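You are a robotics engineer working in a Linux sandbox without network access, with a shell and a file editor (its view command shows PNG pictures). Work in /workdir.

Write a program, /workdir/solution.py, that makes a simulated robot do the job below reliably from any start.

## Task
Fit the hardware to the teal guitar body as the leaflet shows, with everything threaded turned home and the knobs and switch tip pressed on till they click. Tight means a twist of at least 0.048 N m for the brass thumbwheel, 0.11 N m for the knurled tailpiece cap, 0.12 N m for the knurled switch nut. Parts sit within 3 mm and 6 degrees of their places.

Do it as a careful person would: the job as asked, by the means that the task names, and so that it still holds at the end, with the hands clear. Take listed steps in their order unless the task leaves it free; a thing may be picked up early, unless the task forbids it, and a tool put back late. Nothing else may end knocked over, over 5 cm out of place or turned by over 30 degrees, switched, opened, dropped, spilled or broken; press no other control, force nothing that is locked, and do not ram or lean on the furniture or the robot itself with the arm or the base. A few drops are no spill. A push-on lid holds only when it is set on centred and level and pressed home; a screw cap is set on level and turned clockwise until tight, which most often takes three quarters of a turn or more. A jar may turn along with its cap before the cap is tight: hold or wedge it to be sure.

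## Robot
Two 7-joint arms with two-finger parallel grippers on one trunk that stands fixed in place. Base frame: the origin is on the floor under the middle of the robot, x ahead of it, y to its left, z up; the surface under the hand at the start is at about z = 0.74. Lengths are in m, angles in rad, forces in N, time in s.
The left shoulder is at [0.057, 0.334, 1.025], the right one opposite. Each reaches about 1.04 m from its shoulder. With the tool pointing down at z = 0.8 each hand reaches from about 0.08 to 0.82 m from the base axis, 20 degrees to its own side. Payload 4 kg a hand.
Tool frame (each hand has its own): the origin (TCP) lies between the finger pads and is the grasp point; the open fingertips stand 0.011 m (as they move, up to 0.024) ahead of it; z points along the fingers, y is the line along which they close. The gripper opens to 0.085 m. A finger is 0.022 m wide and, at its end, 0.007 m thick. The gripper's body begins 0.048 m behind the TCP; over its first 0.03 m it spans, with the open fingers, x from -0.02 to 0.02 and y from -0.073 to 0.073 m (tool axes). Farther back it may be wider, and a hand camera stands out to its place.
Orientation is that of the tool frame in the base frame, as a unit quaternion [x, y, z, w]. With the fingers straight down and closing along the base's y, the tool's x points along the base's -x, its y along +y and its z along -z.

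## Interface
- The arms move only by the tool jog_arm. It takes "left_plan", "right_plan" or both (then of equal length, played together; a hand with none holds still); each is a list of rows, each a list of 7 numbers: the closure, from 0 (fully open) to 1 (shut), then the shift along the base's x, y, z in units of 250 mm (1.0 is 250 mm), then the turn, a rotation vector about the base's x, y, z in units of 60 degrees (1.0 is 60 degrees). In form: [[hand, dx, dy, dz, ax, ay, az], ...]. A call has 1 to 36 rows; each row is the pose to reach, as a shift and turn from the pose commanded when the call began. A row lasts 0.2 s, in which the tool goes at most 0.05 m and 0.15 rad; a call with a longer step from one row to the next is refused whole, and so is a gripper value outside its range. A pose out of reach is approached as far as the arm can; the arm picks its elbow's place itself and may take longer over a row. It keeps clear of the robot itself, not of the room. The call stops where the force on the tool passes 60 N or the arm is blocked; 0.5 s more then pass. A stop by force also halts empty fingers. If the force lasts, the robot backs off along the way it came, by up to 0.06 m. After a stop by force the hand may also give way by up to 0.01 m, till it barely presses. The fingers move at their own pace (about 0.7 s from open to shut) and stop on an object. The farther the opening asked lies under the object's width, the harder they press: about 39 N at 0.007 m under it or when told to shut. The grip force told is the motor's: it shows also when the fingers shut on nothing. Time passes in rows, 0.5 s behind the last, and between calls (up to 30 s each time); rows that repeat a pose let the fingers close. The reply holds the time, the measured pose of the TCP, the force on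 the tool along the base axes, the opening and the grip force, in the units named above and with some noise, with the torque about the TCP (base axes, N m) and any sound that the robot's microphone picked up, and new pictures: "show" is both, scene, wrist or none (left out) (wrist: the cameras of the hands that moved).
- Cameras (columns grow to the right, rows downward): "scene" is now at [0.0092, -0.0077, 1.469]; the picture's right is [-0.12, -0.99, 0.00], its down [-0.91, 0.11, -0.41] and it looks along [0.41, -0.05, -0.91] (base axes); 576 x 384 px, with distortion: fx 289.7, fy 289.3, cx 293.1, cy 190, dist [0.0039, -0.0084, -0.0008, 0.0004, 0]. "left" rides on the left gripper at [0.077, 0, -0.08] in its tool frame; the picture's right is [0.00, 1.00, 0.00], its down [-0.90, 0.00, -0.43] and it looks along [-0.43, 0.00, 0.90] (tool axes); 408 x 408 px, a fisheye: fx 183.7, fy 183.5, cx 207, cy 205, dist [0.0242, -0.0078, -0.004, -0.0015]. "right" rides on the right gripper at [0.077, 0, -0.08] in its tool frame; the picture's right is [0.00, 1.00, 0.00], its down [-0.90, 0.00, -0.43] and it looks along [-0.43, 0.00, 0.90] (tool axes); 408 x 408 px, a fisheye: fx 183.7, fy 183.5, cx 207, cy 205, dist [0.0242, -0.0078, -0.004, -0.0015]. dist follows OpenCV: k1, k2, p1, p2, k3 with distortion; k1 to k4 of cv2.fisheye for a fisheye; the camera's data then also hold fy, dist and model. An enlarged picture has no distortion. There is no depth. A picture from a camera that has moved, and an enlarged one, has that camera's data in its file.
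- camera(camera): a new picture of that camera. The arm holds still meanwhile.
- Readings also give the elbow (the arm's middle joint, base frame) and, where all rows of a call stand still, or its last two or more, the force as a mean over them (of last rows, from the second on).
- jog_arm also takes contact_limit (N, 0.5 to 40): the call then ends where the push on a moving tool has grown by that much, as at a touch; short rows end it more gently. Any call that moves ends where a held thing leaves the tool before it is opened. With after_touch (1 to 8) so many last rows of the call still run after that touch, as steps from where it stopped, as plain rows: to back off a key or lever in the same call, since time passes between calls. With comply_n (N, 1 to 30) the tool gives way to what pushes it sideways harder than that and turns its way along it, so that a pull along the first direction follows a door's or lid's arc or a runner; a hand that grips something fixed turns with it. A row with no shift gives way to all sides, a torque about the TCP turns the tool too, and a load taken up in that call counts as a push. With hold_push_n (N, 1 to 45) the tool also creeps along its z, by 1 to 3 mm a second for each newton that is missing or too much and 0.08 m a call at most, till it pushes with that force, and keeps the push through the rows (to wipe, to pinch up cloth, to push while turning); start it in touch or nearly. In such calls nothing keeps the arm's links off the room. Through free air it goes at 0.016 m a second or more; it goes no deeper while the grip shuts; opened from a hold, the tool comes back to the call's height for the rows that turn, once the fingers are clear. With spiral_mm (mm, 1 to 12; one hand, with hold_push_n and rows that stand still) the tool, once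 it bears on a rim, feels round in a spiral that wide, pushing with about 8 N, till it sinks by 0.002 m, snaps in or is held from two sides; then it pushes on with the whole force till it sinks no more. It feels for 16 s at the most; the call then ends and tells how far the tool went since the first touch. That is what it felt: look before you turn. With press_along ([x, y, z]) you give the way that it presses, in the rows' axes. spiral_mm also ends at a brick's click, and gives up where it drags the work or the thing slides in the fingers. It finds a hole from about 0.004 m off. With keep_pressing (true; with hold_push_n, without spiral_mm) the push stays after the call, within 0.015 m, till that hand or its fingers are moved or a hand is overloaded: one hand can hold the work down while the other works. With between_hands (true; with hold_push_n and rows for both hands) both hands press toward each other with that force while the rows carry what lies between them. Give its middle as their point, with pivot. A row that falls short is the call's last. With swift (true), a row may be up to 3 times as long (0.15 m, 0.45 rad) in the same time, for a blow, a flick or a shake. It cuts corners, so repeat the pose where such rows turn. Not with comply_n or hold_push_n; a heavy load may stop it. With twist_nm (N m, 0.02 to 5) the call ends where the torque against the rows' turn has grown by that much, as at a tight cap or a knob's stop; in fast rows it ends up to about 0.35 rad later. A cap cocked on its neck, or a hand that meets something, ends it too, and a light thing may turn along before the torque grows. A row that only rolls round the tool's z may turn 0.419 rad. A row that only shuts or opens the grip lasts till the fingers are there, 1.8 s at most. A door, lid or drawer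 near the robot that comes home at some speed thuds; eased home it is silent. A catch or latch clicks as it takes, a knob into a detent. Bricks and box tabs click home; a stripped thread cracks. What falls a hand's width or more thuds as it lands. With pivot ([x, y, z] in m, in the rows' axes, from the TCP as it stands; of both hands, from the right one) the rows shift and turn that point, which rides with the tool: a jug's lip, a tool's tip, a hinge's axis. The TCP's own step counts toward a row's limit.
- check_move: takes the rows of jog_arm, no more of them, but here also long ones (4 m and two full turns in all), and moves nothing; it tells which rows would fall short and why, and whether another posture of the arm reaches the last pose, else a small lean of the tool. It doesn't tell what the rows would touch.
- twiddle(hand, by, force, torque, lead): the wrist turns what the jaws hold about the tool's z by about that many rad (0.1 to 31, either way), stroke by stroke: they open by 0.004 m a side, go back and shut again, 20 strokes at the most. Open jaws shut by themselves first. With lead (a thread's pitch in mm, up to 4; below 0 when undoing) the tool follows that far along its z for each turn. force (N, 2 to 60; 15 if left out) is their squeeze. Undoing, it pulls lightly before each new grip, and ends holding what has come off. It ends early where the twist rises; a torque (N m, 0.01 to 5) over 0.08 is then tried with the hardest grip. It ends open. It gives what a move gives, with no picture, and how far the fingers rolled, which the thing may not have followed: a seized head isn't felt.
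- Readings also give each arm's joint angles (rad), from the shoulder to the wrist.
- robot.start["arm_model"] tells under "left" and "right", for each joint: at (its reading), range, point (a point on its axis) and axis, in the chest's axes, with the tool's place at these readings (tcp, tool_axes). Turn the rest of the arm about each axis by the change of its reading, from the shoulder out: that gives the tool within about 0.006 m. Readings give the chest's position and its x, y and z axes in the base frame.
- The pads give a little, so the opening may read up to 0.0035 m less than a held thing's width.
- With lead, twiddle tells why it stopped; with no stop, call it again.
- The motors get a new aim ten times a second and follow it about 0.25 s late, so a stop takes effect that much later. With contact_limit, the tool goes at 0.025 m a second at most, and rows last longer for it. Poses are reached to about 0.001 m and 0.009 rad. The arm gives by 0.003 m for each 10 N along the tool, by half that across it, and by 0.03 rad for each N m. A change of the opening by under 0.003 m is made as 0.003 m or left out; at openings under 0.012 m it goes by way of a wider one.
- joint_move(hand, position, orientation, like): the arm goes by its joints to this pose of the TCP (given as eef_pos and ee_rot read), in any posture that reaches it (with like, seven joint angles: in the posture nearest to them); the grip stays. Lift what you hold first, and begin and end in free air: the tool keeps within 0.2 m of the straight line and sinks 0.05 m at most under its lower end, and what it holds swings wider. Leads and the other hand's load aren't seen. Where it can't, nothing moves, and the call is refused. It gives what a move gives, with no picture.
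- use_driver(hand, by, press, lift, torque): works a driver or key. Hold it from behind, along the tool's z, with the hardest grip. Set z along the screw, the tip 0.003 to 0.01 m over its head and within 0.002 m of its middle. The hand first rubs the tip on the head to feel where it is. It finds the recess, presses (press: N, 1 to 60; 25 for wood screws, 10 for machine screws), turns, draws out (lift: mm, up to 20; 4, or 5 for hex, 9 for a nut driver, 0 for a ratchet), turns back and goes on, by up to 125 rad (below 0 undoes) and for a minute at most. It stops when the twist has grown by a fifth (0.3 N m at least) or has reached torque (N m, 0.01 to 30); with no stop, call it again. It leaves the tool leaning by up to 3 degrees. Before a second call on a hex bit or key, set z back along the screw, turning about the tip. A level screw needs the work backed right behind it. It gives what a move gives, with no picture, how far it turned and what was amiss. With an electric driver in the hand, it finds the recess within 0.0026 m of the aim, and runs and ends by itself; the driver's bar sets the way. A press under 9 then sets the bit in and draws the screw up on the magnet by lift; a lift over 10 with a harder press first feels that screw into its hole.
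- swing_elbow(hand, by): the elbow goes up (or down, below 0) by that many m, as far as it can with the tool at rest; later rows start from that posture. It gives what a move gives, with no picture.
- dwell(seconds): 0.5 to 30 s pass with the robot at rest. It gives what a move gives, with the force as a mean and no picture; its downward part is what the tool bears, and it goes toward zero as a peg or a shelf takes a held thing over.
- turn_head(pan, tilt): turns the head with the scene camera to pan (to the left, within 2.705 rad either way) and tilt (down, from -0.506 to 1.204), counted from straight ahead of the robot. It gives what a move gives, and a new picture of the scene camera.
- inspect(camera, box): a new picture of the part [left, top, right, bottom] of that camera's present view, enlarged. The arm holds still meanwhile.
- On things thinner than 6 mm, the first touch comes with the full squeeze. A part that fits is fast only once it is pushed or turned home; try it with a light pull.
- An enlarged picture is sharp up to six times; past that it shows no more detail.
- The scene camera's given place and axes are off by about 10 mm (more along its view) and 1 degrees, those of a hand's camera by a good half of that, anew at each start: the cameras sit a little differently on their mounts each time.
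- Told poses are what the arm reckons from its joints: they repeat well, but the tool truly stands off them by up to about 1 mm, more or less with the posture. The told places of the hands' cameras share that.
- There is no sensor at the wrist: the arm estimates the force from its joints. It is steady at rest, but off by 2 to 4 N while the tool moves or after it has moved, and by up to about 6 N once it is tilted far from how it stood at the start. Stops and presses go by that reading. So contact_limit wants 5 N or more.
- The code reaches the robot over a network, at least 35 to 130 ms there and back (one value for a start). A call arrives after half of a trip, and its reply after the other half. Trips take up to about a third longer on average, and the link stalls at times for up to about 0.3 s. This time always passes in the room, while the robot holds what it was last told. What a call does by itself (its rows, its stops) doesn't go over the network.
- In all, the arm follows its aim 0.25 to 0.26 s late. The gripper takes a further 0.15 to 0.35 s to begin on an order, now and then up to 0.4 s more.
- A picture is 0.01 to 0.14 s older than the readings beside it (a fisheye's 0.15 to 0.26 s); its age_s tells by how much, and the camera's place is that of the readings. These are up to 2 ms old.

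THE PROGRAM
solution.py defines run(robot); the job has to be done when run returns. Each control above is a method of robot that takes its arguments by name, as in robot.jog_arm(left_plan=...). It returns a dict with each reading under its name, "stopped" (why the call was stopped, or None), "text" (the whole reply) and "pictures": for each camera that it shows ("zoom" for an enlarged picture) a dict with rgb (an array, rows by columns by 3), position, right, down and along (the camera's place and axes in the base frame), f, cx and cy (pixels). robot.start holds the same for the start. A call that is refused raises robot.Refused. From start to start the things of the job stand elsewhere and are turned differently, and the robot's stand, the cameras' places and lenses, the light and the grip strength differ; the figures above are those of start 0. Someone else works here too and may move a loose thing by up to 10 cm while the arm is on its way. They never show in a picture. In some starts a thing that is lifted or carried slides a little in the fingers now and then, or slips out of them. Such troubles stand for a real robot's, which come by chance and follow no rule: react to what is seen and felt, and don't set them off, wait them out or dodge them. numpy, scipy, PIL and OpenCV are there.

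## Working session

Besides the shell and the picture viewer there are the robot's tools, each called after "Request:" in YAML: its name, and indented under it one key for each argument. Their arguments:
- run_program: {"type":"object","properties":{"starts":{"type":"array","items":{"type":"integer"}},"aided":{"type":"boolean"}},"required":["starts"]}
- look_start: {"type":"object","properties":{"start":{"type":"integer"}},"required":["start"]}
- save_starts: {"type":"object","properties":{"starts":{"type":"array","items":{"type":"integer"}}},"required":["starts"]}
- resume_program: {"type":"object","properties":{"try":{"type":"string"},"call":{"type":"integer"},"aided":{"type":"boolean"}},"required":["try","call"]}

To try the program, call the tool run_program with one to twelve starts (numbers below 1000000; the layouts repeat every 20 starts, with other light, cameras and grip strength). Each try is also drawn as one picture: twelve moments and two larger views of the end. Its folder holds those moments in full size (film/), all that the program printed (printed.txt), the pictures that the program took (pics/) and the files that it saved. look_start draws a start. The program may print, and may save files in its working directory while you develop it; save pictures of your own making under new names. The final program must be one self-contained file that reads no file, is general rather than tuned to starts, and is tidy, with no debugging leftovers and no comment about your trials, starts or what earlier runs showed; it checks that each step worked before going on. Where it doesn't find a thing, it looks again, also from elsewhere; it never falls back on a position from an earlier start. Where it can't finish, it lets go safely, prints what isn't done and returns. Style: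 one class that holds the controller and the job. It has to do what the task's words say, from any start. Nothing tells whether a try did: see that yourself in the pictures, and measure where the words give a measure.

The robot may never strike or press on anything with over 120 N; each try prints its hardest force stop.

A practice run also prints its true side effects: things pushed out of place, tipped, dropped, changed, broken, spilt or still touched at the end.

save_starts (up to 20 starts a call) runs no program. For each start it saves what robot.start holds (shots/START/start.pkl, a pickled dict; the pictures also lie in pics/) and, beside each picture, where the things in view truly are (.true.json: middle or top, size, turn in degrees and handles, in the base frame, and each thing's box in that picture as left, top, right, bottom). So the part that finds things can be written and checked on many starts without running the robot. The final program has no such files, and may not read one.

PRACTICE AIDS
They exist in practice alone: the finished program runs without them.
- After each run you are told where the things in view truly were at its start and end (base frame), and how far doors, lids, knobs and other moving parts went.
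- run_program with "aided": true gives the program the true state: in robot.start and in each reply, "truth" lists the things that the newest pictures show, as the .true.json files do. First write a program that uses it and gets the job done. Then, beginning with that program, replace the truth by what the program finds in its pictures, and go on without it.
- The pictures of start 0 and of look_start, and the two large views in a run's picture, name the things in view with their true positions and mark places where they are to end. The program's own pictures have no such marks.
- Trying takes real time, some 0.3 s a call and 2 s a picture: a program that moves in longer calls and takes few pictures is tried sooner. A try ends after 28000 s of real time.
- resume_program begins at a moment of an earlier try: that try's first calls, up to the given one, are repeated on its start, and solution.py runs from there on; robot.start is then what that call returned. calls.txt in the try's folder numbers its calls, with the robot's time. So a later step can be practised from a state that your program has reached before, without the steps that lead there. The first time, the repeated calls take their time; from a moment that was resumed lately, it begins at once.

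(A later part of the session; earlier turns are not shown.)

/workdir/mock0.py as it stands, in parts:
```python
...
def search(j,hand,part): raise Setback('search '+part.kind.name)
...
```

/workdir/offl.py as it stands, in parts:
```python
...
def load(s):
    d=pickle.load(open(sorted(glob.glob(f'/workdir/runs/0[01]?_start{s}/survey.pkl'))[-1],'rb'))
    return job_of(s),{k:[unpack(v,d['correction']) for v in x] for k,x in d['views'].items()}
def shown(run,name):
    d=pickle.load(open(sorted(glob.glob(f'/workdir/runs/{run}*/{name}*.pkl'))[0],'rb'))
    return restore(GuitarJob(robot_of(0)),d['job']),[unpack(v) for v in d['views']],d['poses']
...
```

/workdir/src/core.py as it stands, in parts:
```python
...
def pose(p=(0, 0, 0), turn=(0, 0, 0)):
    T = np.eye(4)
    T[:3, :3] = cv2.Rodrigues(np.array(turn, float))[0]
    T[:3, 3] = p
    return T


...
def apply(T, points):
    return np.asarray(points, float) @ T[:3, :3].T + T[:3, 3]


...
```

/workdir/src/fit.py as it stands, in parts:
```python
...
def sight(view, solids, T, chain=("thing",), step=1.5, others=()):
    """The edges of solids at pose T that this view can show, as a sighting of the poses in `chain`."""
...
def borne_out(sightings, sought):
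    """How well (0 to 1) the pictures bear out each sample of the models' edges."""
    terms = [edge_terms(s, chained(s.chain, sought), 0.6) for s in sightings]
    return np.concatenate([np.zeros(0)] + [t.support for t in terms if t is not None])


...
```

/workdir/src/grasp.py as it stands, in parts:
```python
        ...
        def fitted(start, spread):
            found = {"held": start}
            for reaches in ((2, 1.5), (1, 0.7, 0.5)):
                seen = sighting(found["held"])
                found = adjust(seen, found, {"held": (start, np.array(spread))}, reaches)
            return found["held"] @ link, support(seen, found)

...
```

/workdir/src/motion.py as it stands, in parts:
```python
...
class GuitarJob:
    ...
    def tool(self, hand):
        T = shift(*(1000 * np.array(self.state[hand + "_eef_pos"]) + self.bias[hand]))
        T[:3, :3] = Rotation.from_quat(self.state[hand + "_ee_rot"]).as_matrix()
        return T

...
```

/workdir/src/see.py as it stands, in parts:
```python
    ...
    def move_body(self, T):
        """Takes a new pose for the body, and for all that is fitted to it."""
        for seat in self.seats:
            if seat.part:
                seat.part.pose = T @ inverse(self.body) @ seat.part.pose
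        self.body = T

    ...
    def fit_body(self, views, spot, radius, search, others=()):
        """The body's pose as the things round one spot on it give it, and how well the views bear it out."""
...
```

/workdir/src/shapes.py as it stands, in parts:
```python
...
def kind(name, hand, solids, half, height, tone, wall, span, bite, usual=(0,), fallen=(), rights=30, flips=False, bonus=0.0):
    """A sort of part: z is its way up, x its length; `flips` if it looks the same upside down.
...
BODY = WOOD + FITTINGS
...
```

View /tmp/m.png

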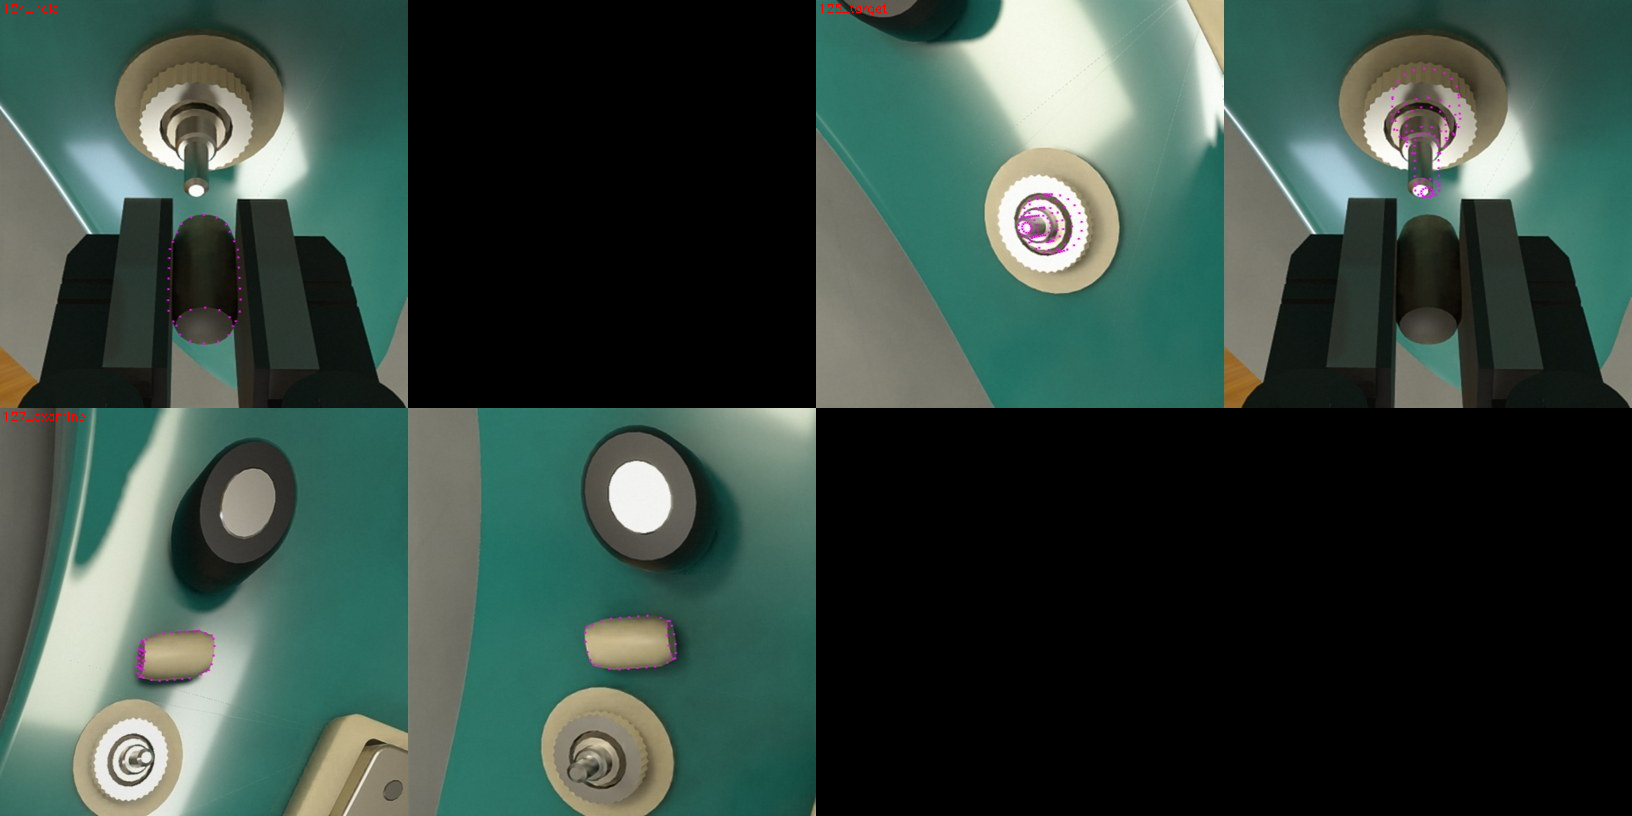

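```bash
cd /workdir && cat > /tmp/lv.py <<'E'
exec(open('/workdir/offl.py').read())
import re,collections
R=[]
for s in map(int,sys.argv[1:]):
    L=open(f'/workdir/runs/025_start{s}/log.txt').read().split('\n')
    for n,l in enumerate(L):
        if m:=re.search(r'===== (.*) (\d+)',l): idx=int(m[2])
        m=re.search(r'-> (\d+_target)',l)
        if m and '_held' in L[n-2]:
            j,views,poses=shown(f'025_start{s}',m[1]); st=j.seats[idx]; h=st.kind.hand; p=j.held[h]; j.move_body(poses[0])
            v=views[-1]; spot=st.pose[:3,3]; car=[(st.kind.solids,v.tool@p.in_hand)]
            b,f=j.fit_body([v],spot,60,2,car)
            s0=sight(v,BODY,j.body,step=1.0,others=[*car,*j.fitted()]); bo=borne_out([s0],{'thing':j.body})
            d=(apply(b,spot+(0,0,st.entry-spot[2]))-apply(j.body,spot+(0,0,st.entry-spot[2])))
            foot=next(float(x[1]) for q in L[n:] if (x:=re.search(r'lowered 0 foot ([-\d.]+)',q)))
            R.append((s,idx,st.kind.name,d@v.tool[:3,:3],d,f,bo.mean() if len(bo) else 0,len(bo),foot))
pickle.dump(R,open(f'/tmp/lv{sys.argv[1]}.pkl','wb'))
E
(python3 /tmp/lv.py 32 33 34 35 36 37 & python3 /tmp/lv.py 38 39 40 41 42 43; wait); cat > /tmp/lv2.py <<'E'
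import pickle,numpy as np,collections
np.set_printoptions(precision=2,suppress=True,linewidth=200)
R=sum((pickle.load(open(f'/tmp/lv{n}.pkl','rb')) for n in (32,38)),[])
D=collections.defaultdict(list)
for r in R: D[r[2]].append(r)
for k,v in D.items():
    d=np.array([r[3] for r in v]); print(k,len(v),'mean',d.mean(0),'sd',d.std(0),'max',np.hypot(*np.array([r[4] for r in v])[:,:2].T).max().round(2),'fit %.2f/%.2f was %.2f n %d/%d'%(min(r[5] for r in v),np.median([r[5] for r in v]),np.median([r[6] for r in v]),min(r[7] for r in v),np.median([r[7] for r in v])))
for r in R:
    if ('knob' in r[2] and (r[8]>6 or np.hypot(*r[4][:2])>.6)) or 'tip' in r[2]: print(r[0],r[1],r[3],'%.2f %.2f'%r[5:7],r[7],r[8])
E
python3 /tmp/lv2.py
```

```text
foam pad 24 mean [ 0.07 -0.   -0.02] sd [0.22 0.11 0.3 ] max 0.91 fit 0.92/0.99 was 0.97 n 67/87
black pickup 11 mean [ 0.08 -0.19 -0.29] sd [0.13 0.15 0.44] max 0.49 fit 0.96/0.97 was 0.81 n 97/130
silver pickup 11 mean [-0.08  0.02  0.29] sd [0.05 0.13 0.19] max 0.31 fit 0.93/0.96 was 0.82 n 150/184
pickup ring 21 mean [-0.03 -0.19 -0.05] sd [0.58 0.61 0.17] max 2.47 fit 0.37/0.86 was 0.59 n 12/195
thumbwheel 20 mean [-0.11  0.03  0.1 ] sd [0.66 0.04 0.58] max 1.11 fit 0.79/0.90 was 0.87 n 55/61
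tailpiece 10 mean [ 0.   -0.02  0.06] sd [0.43 0.48 0.12] max 1.08 fit 0.51/0.69 was 0.70 n 146/172
saddle bridge 10 mean [-0.12 -0.51  0.02] sd [0.61 1.24 0.05] max 2.49 fit 0.50/0.60 was 0.77 n 67/84
tailpiece cap 20 mean [ 0.08  0.01 -0.11] sd [0.08 0.06 0.11] max 0.29 fit 0.65/0.84 was 0.85 n 29/37
jack plate 10 mean [ 0.25  0.3  -0.07] sd [0.38 0.76 0.26] max 2.92 fit 0.54/0.97 was 0.95 n 31/38
switch washer 10 mean [-0.11 -0.02  0.21] sd [0.2  0.22 0.12] max 0.67 fit 0.74/0.80 was 0.72 n 87/98
switch nut 10 mean [ 0.08  0.03 -0.05] sd [0.17 0.16 0.16] max 0.44 fit 0.67/0.81 was 0.79 n 101/112
amber knob 20 mean [0.07 0.02 0.03] sd [0.6  0.04 0.05] max 2.57 fit 0.66/0.89 was 0.89 n 18/19
black knob 20 mean [ 0.31 -0.    0.08] sd [0.93 0.04 0.08] max 2.58 fit 0.75/0.92 was 0.93 n 17/20
switch tip 10 mean [ 0.31  0.04 -0.07] sd [1.02 0.43 0.47] max 1.98 fit 0.59/0.74 was 0.70 n 108/114
32 19 [ 1.98  0.   -0.14] 0.80 0.71 114 20.74
33 17 [ 0.01 -0.02  0.04] 0.83 0.93 18 14.98
33 19 [-0.79  0.27  0.15] 0.73 0.73 111 20.84
34 17 [2.52 0.08 0.08] 0.75 0.70 17 3.93
34 18 [2.58 0.03 0.06] 0.79 0.85 17 3.45
34 19 [ 1.19  0.08 -0.24] 0.59 0.54 115 20.81
36 19 [-0.93  0.8   0.3 ] 0.72 0.59 115 22.52
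37 18 [-0.03  0.01  0.  ] 0.93 0.92 20 14.54
37 19 [-0.64  0.1   0.11] 0.75 0.76 115 21.29
38 16 [-0.03 -0.    0.09] 0.95 0.95 22 15.9
38 19 [ 0.45  0.11 -1.01] 0.73 0.72 115 21.36
40 16 [2.56 0.16 0.02] 0.66 0.66 18 3.25
40 19 [ 0.44 -0.16  0.24] 0.70 0.65 113 20.64
41 16 [-0.13  0.03 -0.01] 0.96 0.94 20 14.34
41 19 [0.38 0.19 0.63] 0.74 0.70 113 20.91
42 16 [-0.02  0.   -0.03] 0.86 0.90 19 15.06
42 17 [2.49 0.01 0.13] 0.75 0.78 20 15.23
42 19 [1.77 0.01 0.05] 0.76 0.74 108 20.54
43 17 [-0.14  0.03  0.1 ] 0.94 0.93 21 15.19
43 19 [-0.72 -1.03 -0.76] 0.74 0.53 115 24.4
```

```bash
cd /workdir && wc -l src/*.py && cat build.sh && cat ed.py && cat src/core.py src/motion.py
```

```text
   238 src/core.py
     6 src/end.py
   289 src/find.py
   150 src/fit.py
   270 src/grasp.py
   320 src/job.py
   351 src/motion.py
   237 src/see.py
   170 src/shapes.py
  2031 total
#!/bin/bash
# build.sh [extra files appended after devtail]  |  build.sh final
cd /workdir
F="src/core.py src/shapes.py src/fit.py src/find.py src/motion.py src/see.py src/grasp.py src/job.py"
if [ "$1" = final ]; then cat $F src/end.py | grep -v -E '^\s*self\.(note|show|note_reply)\(' > solution.py; else cat $F devtail.py "${@:-src/end.py}" > solution.py; fi
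python3 -m py_compile solution.py
def sub(f, a, b, n=1):
    s=open(f).read()
    assert s.count(a)>=1, (f,a)
    if n==1: assert s.count(a)==1, (f,a,s.count(a))
    open(f,'w').write(s.replace(a,b))
C='/workdir/src/core.py'; M='/workdir/src/motion.py'; S='/workdir/src/see.py'; G='/workdir/src/grasp.py'; J='/workdir/src/job.py'; F='/workdir/src/find.py'; H='/workdir/src/shapes.py'; FIT='/workdir/src/fit.py'
import itertools
import math

import cv2
import numpy as np
from scipy.spatial.transform import Rotation


class Record:
    def __init__(self, **fields):
        vars(self).update(fields)


# ---------------------------------------------------------------- poses (4x4, mm and rad)

UP = np.array([0.0, 0.0, 1.0])


def pose(p=(0, 0, 0), turn=(0, 0, 0)):
    T = np.eye(4)
    T[:3, :3] = cv2.Rodrigues(np.array(turn, float))[0]
    T[:3, 3] = p
    return T


def shift(x=0.0, y=0.0, z=0.0):
    return pose((x, y, z))


def spin(x=0.0, y=0.0, z=0.0):
    return pose(turn=(x, y, z))


def inverse(T):
    return np.linalg.inv(T)


def apply(T, points):
    return np.asarray(points, float) @ T[:3, :3].T + T[:3, 3]


def turn_of(T):
    return Rotation.from_matrix(T[:3, :3]).as_rotvec()


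def twist_of(T):
    return np.r_[T[:3, 3], turn_of(T)]


def placed(T, p):
    out = T.copy()
    out[:3, 3] = p
    return out


def between(A, B, share):
    return placed(pose(turn=share * turn_of(B @ inverse(A))) @ A, A[:3, 3] + share * (B[:3, 3] - A[:3, 3]))


def heading(v):
    return math.atan2(v[1], v[0])


def wrap(angle, period=2 * math.pi):
    return (angle + period / 2) % period - period / 2


def norm(v):
    return float(np.linalg.norm(v))


def unit(v):
    return v / max(norm(v), 1e-9)


# ---------------------------------------------------------------- solids and their edges

def solid(profile, at=(0, 0), core=(0, 0), hollow=False, rims=None, sides=True, knurled=False):
    """A rectangle of half sizes `core`, widened by the radii of `profile`: (radius, height) pairs.

    `rims` lists the profile's corners that show as edges even inside its outline (all of them if left out).
    """
    profile = np.array(profile, float)
    return Record(at=np.array(at, float), core=np.array(core, float), r=profile[:, 0], z=profile[:, 1],
                  hollow=hollow, rims=range(len(profile)) if rims is None else rims, sides=sides, knurled=knurled)


def inside(solids, points, margin=0.0):
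    """Which points lie in the solids grown by `margin`; hollow ones cut into those before them."""
    x, y, z = points[..., 0], points[..., 1], points[..., 2]
    hit = np.zeros(x.shape, bool)
    for s in solids:
        grow = -margin if s.hollow else margin
        ends = abs(margin) if s.hollow and margin < 0 else grow
        dx, dy = np.abs(x - s.at[0]) - s.core[0], np.abs(y - s.at[1]) - s.core[1]
        out = np.hypot(np.maximum(dx, 0), np.maximum(dy, 0)) + np.minimum(np.maximum(dx, dy), 0)
        here = (z >= s.z[0] - ends) & (z <= s.z[-1] + ends) & (out <= np.interp(z, s.z, s.r) + grow)
        hit = hit & ~here if s.hollow else hit | here
    return hit


def rim_samples(s, k, step):
    """Points and tangents round the k-th corner of a solid's profile."""
    r, (a, b) = s.r[k], s.core
    count = max(int(r * math.pi / 2 / step + 0.5), 0 if a or b else 3)
    points, tangents = [], []
    for q, (sx, sy) in enumerate(((1, 1), (-1, 1), (-1, -1), (1, -1))):
        t = (q + (np.arange(count) + 0.5) / max(count, 1)) * math.pi / 2
        points.append(np.c_[sx * a + r * np.cos(t), sy * b + r * np.sin(t)])
        tangents.append(np.c_[-np.sin(t), np.cos(t)])
        half = b if q % 2 else a
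        n = int(2 * half / step + 0.5)
        t = ((np.arange(n) + 0.5) / max(n, 1) * 2 - 1) * half
        edge = np.full(n, sx * (a + r) if q % 2 else sy * (b + r))
        points.append(np.c_[edge, t] if q % 2 else np.c_[t, edge])
        tangents.append(np.tile((0.0, 1.0) if q % 2 else (1.0, 0.0), (n, 1)))
    points, tangents = np.vstack(points) + s.at, np.vstack(tangents)
    return np.c_[points, np.full(len(points), s.z[k])], np.c_[tangents, np.zeros(len(points))]


def side_samples(s, eye, step):
    """Points and tangents along the two outlines that a solid's wall shows from `eye`."""
    points, tangents = [np.zeros((0, 3))], [np.zeros((0, 3))]
    for r0, z0, r1, z1 in zip(s.r, s.z, s.r[1:], s.z[1:]):
        n = int((z1 - z0) / step + 0.3)
        for sign in (1, -1) if n else ():
            corner = s.at
            for _ in range(2):
                d = eye[:2] - corner
                cos = (r0 + (r1 - r0) / (z1 - z0) * (eye[2] - z0)) / max(norm(d), 1e-6)
                angle = heading(d) + sign * math.acos(min(1.0, max(-1.0, cos)))
                out = np.array([math.cos(angle), math.sin(angle)])
                corner = s.at + np.sign(out) * s.core
            if abs(cos) < 0.9:
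                a, b = np.r_[corner + r0 * out, z0], np.r_[corner + r1 * out, z1]
                points.append(a + np.outer((np.arange(n) + 0.5) / n, b - a))
                tangents.append(np.tile((b - a) / norm(b - a), (n, 1)))
    return np.vstack(points), np.vstack(tangents)


def horizon_samples(s, k, eye, step):
    """The stretch of a rim that lies on the solid's outline as seen from `eye`."""
    points, tangents = rim_samples(s, k, step)
    ray = eye - points
    out = ray[:, 0] * tangents[:, 1] - ray[:, 1] * tangents[:, 0]
    r, z = np.r_[-1, s.r, -1], np.r_[s.z[0], s.z, s.z[-1]]
    below, above = (out * (z[i + 1] - z[i]) > ray[:, 2] * (r[i + 1] - r[i]) for i in (k, k + 1))
    return points[below != above], tangents[below != above]


def knurl_samples(s, eye, step):
    """A few of the ridges on a knurled wall that faces `eye`."""
    angles = heading(eye) + np.array([-0.7, -0.25, 0.25, 0.7] if math.hypot(*eye[:2]) > 1.3 * abs(eye[2] - s.z.mean()) else [])
    points = [(s.r[0] * math.cos(a), s.r[0] * math.sin(a), z) for a in angles for z in np.arange(s.z[0] + 2, s.z[-1] - 1, step)]
    return np.reshape(points, (-1, 3)), np.tile(UP, (len(points), 1))


def all_edges(solids, eye, step):
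    pieces = [rim_samples(s, k, step) for s in solids for k in s.rims]
    for s in solids:
        if s.sides and not s.hollow:
            pieces += [horizon_samples(s, k, eye, step) for k in range(len(s.z)) if k not in s.rims]
            pieces += [side_samples(s, eye, step)] + ([knurl_samples(s, eye, step)] if s.knurled else [])
    return np.vstack([p for p, _ in pieces]), np.vstack([t for _, t in pieces])


def hidden(solids, points, eye, margin=-0.15):
    """Which points have one of the solids between them and `eye`."""
    ray = eye - points
    ray /= np.linalg.norm(ray, axis=1, keepdims=True)
    steps = np.r_[0.6, np.arange(1.2, 20, 1.4), np.geomspace(21, 110, 8)]
    return inside(solids, points[:, None] + ray[:, None] * steps[:, None], margin).any(axis=1)


# ---------------------------------------------------------------- pictures

def camera_pose(picture):
    axes = np.column_stack([picture[k] for k in ("right", "down", "along")])
    u, _, vt = np.linalg.svd(axes)
    T = np.eye(4)
    T[:3, :3], T[:3, 3] = u @ vt, 1000 * np.array(picture["position"])
    return T


def project(lens, points):
    """Pixels of points given in the camera's frame."""
    x, y, z = points[..., 0], points[..., 1], points[..., 2]
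    if lens.dist is None:
        scale = 1 / np.maximum(z, 1.0)
    else:
        r = np.maximum(np.hypot(x, y), 1e-9)
        t = np.arctan2(r, z)
        scale = t * (1 + sum(k * t ** (2 * i + 2) for i, k in enumerate(lens.dist))) / r
    return np.stack([lens.cx + lens.fx * x * scale, lens.cy + lens.fy * y * scale], axis=-1)


def lens_of(picture):
    fisheye = picture.get("model") == "fisheye"
    return Record(fx=picture["f"], fy=picture.get("fy", picture["f"]), cx=picture["cx"], cy=picture["cy"],
                  dist=list(picture["dist"]) if fisheye else None, size=picture["rgb"].shape[1::-1])


def prepare(rgb):
    """The picture smoothed and brought to a common brightness, and the gradient that its grain gives."""
    image = cv2.GaussianBlur(rgb.astype(np.float32), (0, 0), 0.8)
    image *= 130 / max(float(np.percentile(image.max(axis=2), 60)), 60.0)
    slope = np.linalg.norm(image[1:-1, 2:] - image[1:-1, :-2], axis=2) / 2
    return image, float(np.percentile(slope, 40))


def sample(image, pixels):
    flat = pixels.reshape(len(pixels), -1, 2).astype(np.float32)
    values = cv2.remap(image, flat, None, cv2.INTER_LINEAR, borderMode=cv2.BORDER_REPLICATE)
    return values.reshape(pixels.shape[:-1] + image.shape[2:])


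def in_frame(lens, pixels, border=2):
    return ((pixels >= border) & (pixels <= np.array(lens.size) - 1 - border)).all(axis=-1)


def edge_strength(view, pixels, normals, reach):
    """How clearly (0 to 1) an edge crosses each normal at every whole pixel within `reach`."""
    along = normals[:, ::-1] * (1, -1)
    across = np.arange(-reach - 2, reach + 3)
    taps = np.linspace(-2.4, 2.4, 5)
    grid = (pixels[:, None, None] + across[:, None, None] * normals[:, None, None]
            + taps[:, None] * along[:, None, None])
    colours = sample(view.image, grid)
    slope = (colours[:, 2:] - colours[:, :-2]) / 2
    level = np.linalg.norm(slope.mean(axis=2), axis=-1)
    aslant = np.linalg.norm(colours[:, 1:-1, -1] - colours[:, 1:-1, 0], axis=-1) / 4.8
    peak = (level[:, 1:-1] >= level[:, :-2]) & (level[:, 1:-1] > level[:, 2:])
    bend = np.minimum(level[:, :-2] - 2 * level[:, 1:-1] + level[:, 2:], -1e-6)
    offset = across[2:-2] + np.clip((level[:, :-2] - level[:, 2:]) / (2 * bend), -0.5, 0.5)
    clear = np.maximum(level - 0.7 * aslant - 0.6 * view.grain, 0)[:, 1:-1]
    return peak * clear / (clear + 2.0 + view.grain), offset




# ---------------------------------------------------------------- the arms and their holds

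HANDS = ("left", "right")
SIDE = {"left": 1, "right": -1}
SHOULDER = {"left": np.array([57.0, 334.0, 1025.0]), "right": np.array([57.0, -334.0, 1025.0])}
UPPER_ARM, FOREARM, WRIST = 421.0, 314.0, 309.0
DOWN = spin(x=math.pi)
FULL_OPEN = 85.0
LEAST_BITE = 3.9
NUDGE = 20.0
CAMERA_MOUNT = shift(77, 0, -80) @ spin(y=-0.4451) @ spin(z=math.pi / 2)


def upright(p, yaw=0.0, lean=0.0):
    """The tool pointing down at p, its camera toward `yaw`; a lean above 0 brings the camera lower."""
    return placed(spin(z=yaw) @ spin(y=lean) @ DOWN, p)


def split_yaw(T):
    """A tool's yaw, and the turn that then tips it from straight down."""
    q = Rotation.from_matrix((T @ DOWN)[:3, :3]).as_quat()
    yaw = wrap(2 * math.atan2(q[2], q[3]))
    return yaw, turn_of(spin(z=-yaw) @ T @ DOWN)


def easy_yaw(hand, p):
    """The yaw that leaves the wrist's last joint in the middle of its range."""
    return heading(p - SHOULDER[hand]) - 0.3 * SIDE[hand]


def to_wrist(hand, T):
    return T[:3, 3] - WRIST * T[:3, 2] - SHOULDER[hand]


def within_reach(hand, T, spare=0.0):
    """T, moved toward the shoulder or away from it till the arm is neither stretched out nor folded up."""
    reach = to_wrist(hand, T)
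    least, most = (math.sqrt(max(stretch ** 2 - reach[2] ** 2, 0)) for stretch in (270 + spare, 730 - spare))
    return shift(*(reach[:2] * (np.clip(norm(reach[:2]), least, most) / norm(reach[:2]) - 1))) @ T


def strain(hand, T):
    """How awkward a pose of the tool is for the arm."""
    reach = to_wrist(hand, T)
    stretch = norm(reach)
    if not 275 < stretch < 726:
        return math.inf
    out = reach / stretch
    over = UP - out * out[2]
    cos = (stretch ** 2 + FOREARM ** 2 - UPPER_ARM ** 2) / (2 * stretch * FOREARM)
    forearm = (cos * out - math.sqrt(1 - cos ** 2) * over / norm(over)) @ T[:3, :3]
    bend, wound = math.acos(np.clip(forearm[2], -1, 1)), abs(wrap(heading(forearm) + 0.3 * SIDE[hand]))
    return (0.3 * max(stretch - 700, 0) + 0.05 * max(340 - stretch, 0) + 0.3 * wound + 8 * max(wound - 2.2, 0)
            + 12 * max(0.5 - bend, bend - 1.8, 0))


def righted(kind, T, up=UP):
    """The pose of a part that looks the same upside down, taken with its top toward `up`."""
    return upended(kind, T) if kind.flips and T[:3, 2] @ up < 0 else T


def landing(kind, in_hand, width):
    """How best to lean a hand that sets a part down: the way up in the tool's frame, the tilt left, and a cost."""
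    axis, length = in_hand[:3, 2], in_hand[:3, 0] * (not kind.round)
    start = unit(length * length[2] - UP)
    slant, way = math.acos(np.clip(axis @ start, -1, 1)), unit(axis - start * (axis @ start) + (1e-6, 0, 0))
    turns = np.linspace(0, min(slant, np.interp(way[0], (-0.9, -0.3, 0.3, 0.9), (0.52, 0.95, 0.95, 1.19))), 18)
    ups = np.outer(np.cos(turns), start) + np.outer(np.sin(turns), way)
    leans = np.arccos(np.clip(-ups[:, 2], -1, 1))
    corners = gripper_boxes(width + 3)[:, list(np.ndindex(2, 2, 2)), np.arange(3)].reshape(-1, 3)
    falls = np.maximum((outline_of(kind, in_hand) @ ups.T).min(axis=0) - (corners @ ups.T).min(axis=0) + 0.5, 0)
    tilts, topples = np.degrees(slant - turns), 173 - math.degrees(math.atan2(kind.span, kind.height))
    costs = np.where(tilts <= kind.rights, 3 * tilts / kind.rights, np.where(tilts > topples, 70 - tilts / 8, 14 + np.abs(tilts - 90) / 8))
    costs += 1.5 * leans + 1.2 * falls
    best = costs.argmin()
    return Record(up=ups[best], tilt=tilts[best], fall=falls[best], cost=costs[best])


def faces_of(kind):
    """The pairs of walls that the pads can take: the turn that faces them, their span, half sizes and middle height."""
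    (a, b), rise, middle = kind.half, (kind.wall[1] - kind.wall[0]) / 2, sum(kind.wall) / 2
    if kind.round:
        return [(spin(z=t), kind.span, (0, rise), middle) for t in np.arange(24) * math.pi / 12]
    faces = [(spin(z=t), kind.span, (a, rise), middle) for t in (0, math.pi)]
    faces += [(spin(x=t), kind.height - 0.3, (a, b), kind.height / 2) for t in (math.pi / 2, -math.pi / 2)]
    return faces + [(spin(z=t), 2 * a - 0.4, (b, rise), middle) for t in (math.pi / 2, -math.pi / 2) if a < 36]


def grasps_of(kind, T):
    """The ways to take a part from above, with their costs; a `direct` one lets it go straight to its place."""
    grasps = []
    for (face, span, halves, middle), quarter, pitch in itertools.product(faces_of(kind), range(4), (0, 12, -12, 24, -24, 36, -36)):
        base, lean = shift(z=middle) @ face @ spin(y=quarter * math.pi / 2), spin(y=math.radians(pitch))
        finger = lean @ shift(z=tip_reach(span)) @ DOWN
        across, deep = halves[::-1] if quarter % 2 else halves
        rise = (T @ base @ finger)[2, :3]
        if rise[2] > -0.75 or (quarter and abs(rise[1]) > 0.5):
            continue
        direct, best = base[2, 2] > 0.9 and abs(pitch) <= 24, kind.bite if base[2, 2] > 0.9 else 8
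        cost = 12 * abs(rise[1]) * kind.round + 2 * max(-rise[0], 0) + abs(pitch) / (5 if direct else 24) + 2.5 * (span > 60)
        for along in (x for x in (0, 2, -2, 4, -4, 7, -7, 16, -16) if abs(x) <= across + 7 and (abs(x) != 2 or quarter)):
            brim = apply(base, [(np.clip(along + x, -across, across), 0, deep) for x in (-7, 7)])
            for bite in [best] + [b for b in (9, 7, 5, 4, 3, 2.2, 1.6) if b < best - 0.3]:
                hold = base @ shift(along, 0, deep - bite) @ finger
                overlap = tip_reach(span) - apply(inverse(hold), brim)[:, 2].min()
                if overlap < LEAST_BITE:
                    break
                price = cost + abs(along) / 8 + 0.5 * max(abs(along) - across, 0) + 0.3 * (best - bite) + 8 / bite - 8 / best
                price += 1.5 * max(5 - overlap, 0) + (0 if direct else 10 + landing(kind, inverse(hold), span).cost)
                grasps += [Record(tool=T @ hold, widths=(span + 2 * gap, span), squeeze=0, direct=direct, cost=price + more)
                           for gap, more in ((5, 0), (2.2, 1.5))]
    return grasps


def between_pads(kind, T):
    """A part's pose in the tool's frame once the pads have squared and centred it."""
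    middle, axes = middle_of(kind, T) * (1, 0, 1), T[:3, :3]
    if kind.round:
        turn = np.cross(axes[:, 2], axes[:, 2] * (1, 0, 1))
    else:
        face = axes[:, np.abs(axes[1]).argmax()]
        turn = np.cross(face, (0, np.sign(face[1]), 0))
    return placed(pose(turn=turn) @ T, middle) @ shift(z=-kind.height / 2)


class Setback(Exception):
    """A step didn't come out as it should."""


class GuitarJob:
    """Drives the robot and does the job."""

    def __init__(self, robot):
        self.robot, self.state = robot, robot.start
        self.fisheye = {h: lens_of(robot.start["pictures"][h]) for h in HANDS}
        self.correction = {h: np.eye(4) for h in HANDS}
        self.bias = {h: np.zeros(3) for h in HANDS}
        self.aim = {h: self.tool(h) for h in HANDS}
        self.closure, self.held = dict.fromkeys(HANDS, 0.0), dict.fromkeys(HANDS)
        self.moved_at, self.clicks, self.working, self.cramped = -1.0, 0, set(HANDS), set()
        self.table = 740.0
        self.body, self.nudged = shift(470, 40, self.table + BODY_HEIGHT), np.zeros(3)
        self.boards, self.fixtures, self.mirages, self.dropped = {}, [], [], None
        self.seats = leaflet_steps()
        self.parts = [Record(kind=seat.kind, pose=None, last_pose=None, in_hand=None, sided=False, misses=0, searches=0) for seat in self.seats]

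    # ------------------------------------------------------------ moving

    def call(self, name, **arguments):
        try:
            return getattr(self.robot, name)(**arguments)
        except self.robot.Refused as refusal:
            raise Setback(f"the robot refused a call: {refusal}") from refusal

    def act(self, name, **arguments):
        self.state = self.call(name, **arguments)
        self.moved_at = self.state["time"]
        self.clicks += any(line.startswith("heard") and "snap" in line for line in self.state["text"].splitlines())
        self.note_reply(name)
        return self.state["stopped"]

    def rest(self, seconds=0.5):
        self.state = self.call("dwell", seconds=seconds)

    def tool(self, hand):
        T = shift(*(1000 * np.array(self.state[hand + "_eef_pos"]) + self.bias[hand]))
        T[:3, :3] = Rotation.from_quat(self.state[hand + "_ee_rot"]).as_matrix()
        return T

    def width(self, hand):
        return 1000 * self.state[hand + "_width"]

    def jog(self, hand, poses, closures=None, **options):
        """Plays poses as rows, which count from the pose last aimed at. Tells why it was stopped, if it was."""
        start = self.aim[hand]
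        rows = [[closure, *((T[:3, 3] - start[:3, 3]) / 250), *(turn_of(T @ inverse(start)) * 3 / math.pi)]
                for T, closure in zip(poses, closures or [self.closure[hand]] * len(poses))]
        stopped = self.act("jog_arm", **{hand + "_plan": rows}, **options)
        self.aim[hand] = self.tool(hand) if stopped else poses[-1]
        if stopped and self.held[hand] and not self.holding(hand):
            raise Setback(f"the {self.held[hand].kind.name} slipped out of the fingers")
        return stopped

    def feel(self, hand, goal, step=2.5, tries=3, limit=6.0):
        """Goes straight toward a pose, slowly, till something pushes back. Tells how far short the tool stays.

        The force reading is rough, so a stop far short of the pose is believed only if the tool gets no farther.
        """
        start = self.aim[hand]
        way = goal[:3, 3] - start[:3, 3]
        count = min(max(math.ceil(norm(way) / step), math.ceil(norm(turn_of(goal @ inverse(start))) / 0.03), 1), 36)
        stopped = self.jog(hand, [between(start, goal, (i + 1) / count) for i in range(count)], contact_limit=limit)
        short = float((goal[:3, 3] - self.tool(hand)[:3, 3]) @ unit(way))
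        if stopped and "row's line" in stopped:
            self.aim[hand] = between(goal, start, short / max(norm(way), 1e-6))
        return self.feel(hand, goal, step, tries - 1, limit) if tries > 1 and 3.5 < short < norm(way) - 1.5 else short

    def path(self, hand, goals, pace):
        """Eased rows through the goals, turning the way round that keeps the wrist off its stops."""
        here = self.aim[hand]
        yaw, tip = split_yaw(here)
        wound = easy_yaw(hand, here[:3, 3]) - SIDE[hand] * self.state[hand + "_joint angles"][6]
        knots = [np.r_[here[:3, 3], wound + wrap(yaw - wound), tip]]
        for T in goals:
            yaw, tip = split_yaw(T)
            centre = knots[-1][3] if abs(wrap(yaw - knots[-1][3])) < 0.15 else easy_yaw(hand, T[:3, 3])
            knots.append(np.r_[T[:3, 3], centre + wrap(yaw - centre), tip])
        knots = np.array(knots)
        steps = np.diff(knots, axis=0)
        turns = np.abs(steps[:, 3]) + np.linalg.norm(steps[:, 4:], axis=1)
        marks = np.r_[0, np.cumsum(np.maximum(np.linalg.norm(steps[:, :3], axis=1) / (47 * pace), turns / 0.14) + 1e-6)]
        count = math.ceil(marks[-1] + 0.9) if marks[-1] > 0.3 else 1
        speeds = np.minimum(1, 0.55 * np.minimum(np.arange(count) + 1, count - np.arange(count)))
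        along = np.cumsum(speeds) / speeds.sum() * marks[-1]
        rows = np.column_stack([np.interp(along, marks, column) for column in knots.T])
        return [placed(spin(z=row[3]) @ pose(turn=row[4:]) @ DOWN, row[:3]) for row in rows]

    def move(self, hand, *goals, pace=1.0):
        """Goes through free air."""
        poses = self.path(hand, goals, pace)
        while poses:
            count = next((i for i, T in enumerate(poses[:36]) if norm(turn_of(T @ inverse(self.aim[hand]))) > 2.8), 36)
            stopped = self.jog(hand, poses[:count])
            if stopped:
                raise Setback(f"the {hand} arm was stopped: {stopped}")
            poses = poses[count:]
        miss = self.tool(hand) @ inverse(self.aim[hand])
        off = norm(self.tool(hand)[:3, 3] - self.aim[hand][:3, 3]) + 100 * norm(turn_of(miss))
        self.aim[hand] = between(self.aim[hand], self.tool(hand), 0.5 if off < 5 else 1)
        if off > 15:
            self.cramped.add(hand)
            raise Setback(f"the {hand} arm fell {off:.0f} mm short")

    def open_to(self, hand, width):
        """Sets the opening that the fingers take with the next move."""
        self.closure[hand] = float(np.clip(1 - width / FULL_OPEN, 0, 1))

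    def grip(self, hand, width):
        self.open_to(hand, width)
        self.jog(hand, [self.aim[hand]])

    def holding(self, hand):
        part = self.held[hand]
        if part is None or self.state[hand + "_grasp_force"] < 1.2:
            return False
        return (6 if part.kind is PAD else part.span - 3) < self.width(hand) < part.span + 2.4

    # ------------------------------------------------------------ keeping clear

    def prisms(self, skip):
        """What stands on the bench: outlines, their heights, and the extra berth that each is given."""
        found = [prism(outline_of_solids(BOARD, T)) for T in self.boards.values()] + self.fixtures
        found += [prism(outline_of_solids(CABINET, shift(*T[:3, 3]))) for hand, T in self.boards.items() if hand == "right"]
        found += [(apply(self.body, rim)[:, :2], self.body[2, 3] - depth, 3.0) for rim, depth in ((FACE, 0), (OUTLINE, POCKET_DEPTH))]
        found += [prism(outline_of_solids([s], self.body), 1.5) for s in FITTINGS]
        return found + [prism(outline_of(p.kind, p.pose)) for p in self.parts if p.pose is not None and p is not skip]

    def headroom(self, clouds, margins, skip=None):
        """For each margin, how high each cloud of points stands over whatever is on the bench within it."""
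        spots = np.vstack(clouds)[:, :2]
        low, prisms, rooms = spots.min(axis=0), sorted(self.prisms(skip), key=lambda entry: entry[1]), []
        cells = [tuple(np.round(cloud[:, :2] - low).astype(int).T) for cloud in clouds]
        for margin in margins:
            relief = np.full(np.ceil(spots.max(axis=0) - low).astype(int) + 1, self.table, np.float32)
            for outline, top, berth in prisms:
                corners = [np.int32((outline - low)[:, ::-1] * 8)]
                cv2.fillPoly(relief, corners, float(top), shift=3)
                cv2.polylines(relief, corners, True, float(top), max(int(2 * (margin + berth)), 1), shift=3)
            rooms.append([(cloud[:, 2] - relief[cell]).min() for cloud, cell in zip(clouds, cells)])
        return np.array(rooms)

    def bulk(self, hand):
        """Points on a hand and on what it holds, in the tool's frame."""
        held = self.held[hand]
        if held is None:
            return gripper_skin(FULL_OPEN * (1 - self.closure[hand]))
        return np.vstack([gripper_skin(held.span), outline_of(held.kind, held.in_hand)])

    def raised(self, hand, T, room, margin=8.0):
        """T, or as far above it as gives the hand and its load that much room below."""
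        return shift(z=max(room - self.headroom([apply(T, self.bulk(hand))], [margin]).min(), 0)) @ T

    def travel(self, hand, goal):
        """Goes up, across and down to a pose, over all that stands on the way."""
        here, bulk = self.aim[hand], self.bulk(hand)
        floor = max(here[2, 3], goal[2, 3])
        ends = [placed(T, (*T[:2, 3], floor)) for T in (here, goal)]
        clouds = [apply(T, bulk[::3]) for T in ends + self.path(hand, ends, 0.4)[::2] if abs(T[2, 3] - floor) < 1]
        far = norm(goal[:2, 3] - here[:2, 3]) > 130 or norm(turn_of(goal @ inverse(here))) > 0.2
        rise = max((25 if far else 10) - self.headroom(clouds, [20 if far else 6]).min(), 0)
        self.move(hand, *(within_reach(hand, shift(z=rise) @ T) for T in ends), goal)

    def carry(self, hand, goal):
        """Takes a held part to a pose, slowly and low over whatever it passes, so that it can't fall far."""
        here, bulk = self.aim[hand], self.bulk(hand)
        poses = [here] + [within_reach(hand, T, 3) for T in self.path(hand, [goal], 0.25)]
        spots = np.array([T[:3, 3] for T in poses])
        room = 13 + self.held[hand].kind.half[0] / 6
        needs = spots[:, 2] + room - self.headroom([apply(T, bulk) for T in poses], [14])[0]
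        along = np.cumsum(np.r_[0, np.linalg.norm(np.diff(spots[:, :2], axis=0), axis=1) + 3])
        heights = (needs - 0.8 * np.abs(along - along[:, None])).max(axis=1)
        self.move(hand, *(within_reach(hand, placed(T, (*T[:2, 3], z))) for T, z in zip(poses, heights)), goal, pace=0.5)

    def back_off(self, hand, distance=25.0):
        """Draws the hand back and up, keeping the pads in their planes, even if it has to be started twice."""
        goal = within_reach(hand, self.aim[hand] @ shift(distance * self.aim[hand][2, 0], 0, -distance))
        if self.jog(hand, self.path(hand, [goal], 0.25)):
            self.move(hand, goal, pace=0.25)

    def choose(self, hand, options, skip=None):
        """The cheapest of some poses of the tool in which the hand fits among the things, open as wide as each says."""
        for option in options:
            option.cost += strain(hand, option.tool)
        options, best = sorted(options, key=lambda option: option.cost), Record(cost=math.inf)
        skins = {widths: np.vstack([gripper_skin(w) for w in widths]) for widths in {option.widths for option in options}}
        while options and options[0].cost < best.cost:
            some, options = options[:80], options[80:]
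            rooms = self.headroom([apply(option.tool, skins[option.widths]) for option in some], (0.5, 1.5, 3, 6), skip)
            cramp = np.array([[6], [3], [1], [0]]) + np.where(rooms > -1.2, 3 * np.maximum(-rooms, 0), np.inf)
            for option, cost in zip(some, cramp.min(axis=0)):
                option.cost += cost
            best = min([best] + some, key=lambda option: option.cost)
        return best if best.cost < math.inf else None

    def park(self, hand):
        self.travel(hand, upright((380, self.body[1, 3] * 0.5 + SIDE[hand] * 440, self.table + 280)))
        self.working.discard(hand)

    def unwind(self, hand):
        """If an arm has got into an odd posture, takes it back into the one that it began in."""
        angles = self.state[hand + "_joint angles"]
        if hand in self.cramped or abs(angles[0]) > 2.2 or angles[5] < 0:
            spot = np.array([450, self.body[1, 3] * 0.5 + SIDE[hand] * 250, self.table + 300])
            high = within_reach(hand, upright((*self.aim[hand][:2, 3], spot[2]), split_yaw(self.aim[hand])[0]), 20)
            self.jog(hand, self.path(hand, [shift(z=40) @ self.aim[hand], high], 0.6))
            self.cramped.discard(hand)
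            if self.tool(hand)[2, 3] > self.table + 200:
                orientation = Rotation.from_matrix(upright(spot, easy_yaw(hand, spot))[:3, :3]).as_quat()
                self.act("joint_move", hand=hand, position=(spot / 1000).tolist(), orientation=orientation.tolist(),
                         like=[*self.robot.start[hand + "_joint angles"][:6], 0.0])
                self.note("unwound", angles, self.state[hand + "_joint angles"])
            self.aim[hand] = self.tool(hand)

    def take_turn(self, hand):
        """Gets the other hand out of the way."""
        for other in self.working - {hand}:
            self.park(other)
        self.working.add(hand)
        self.unwind(hand)
```

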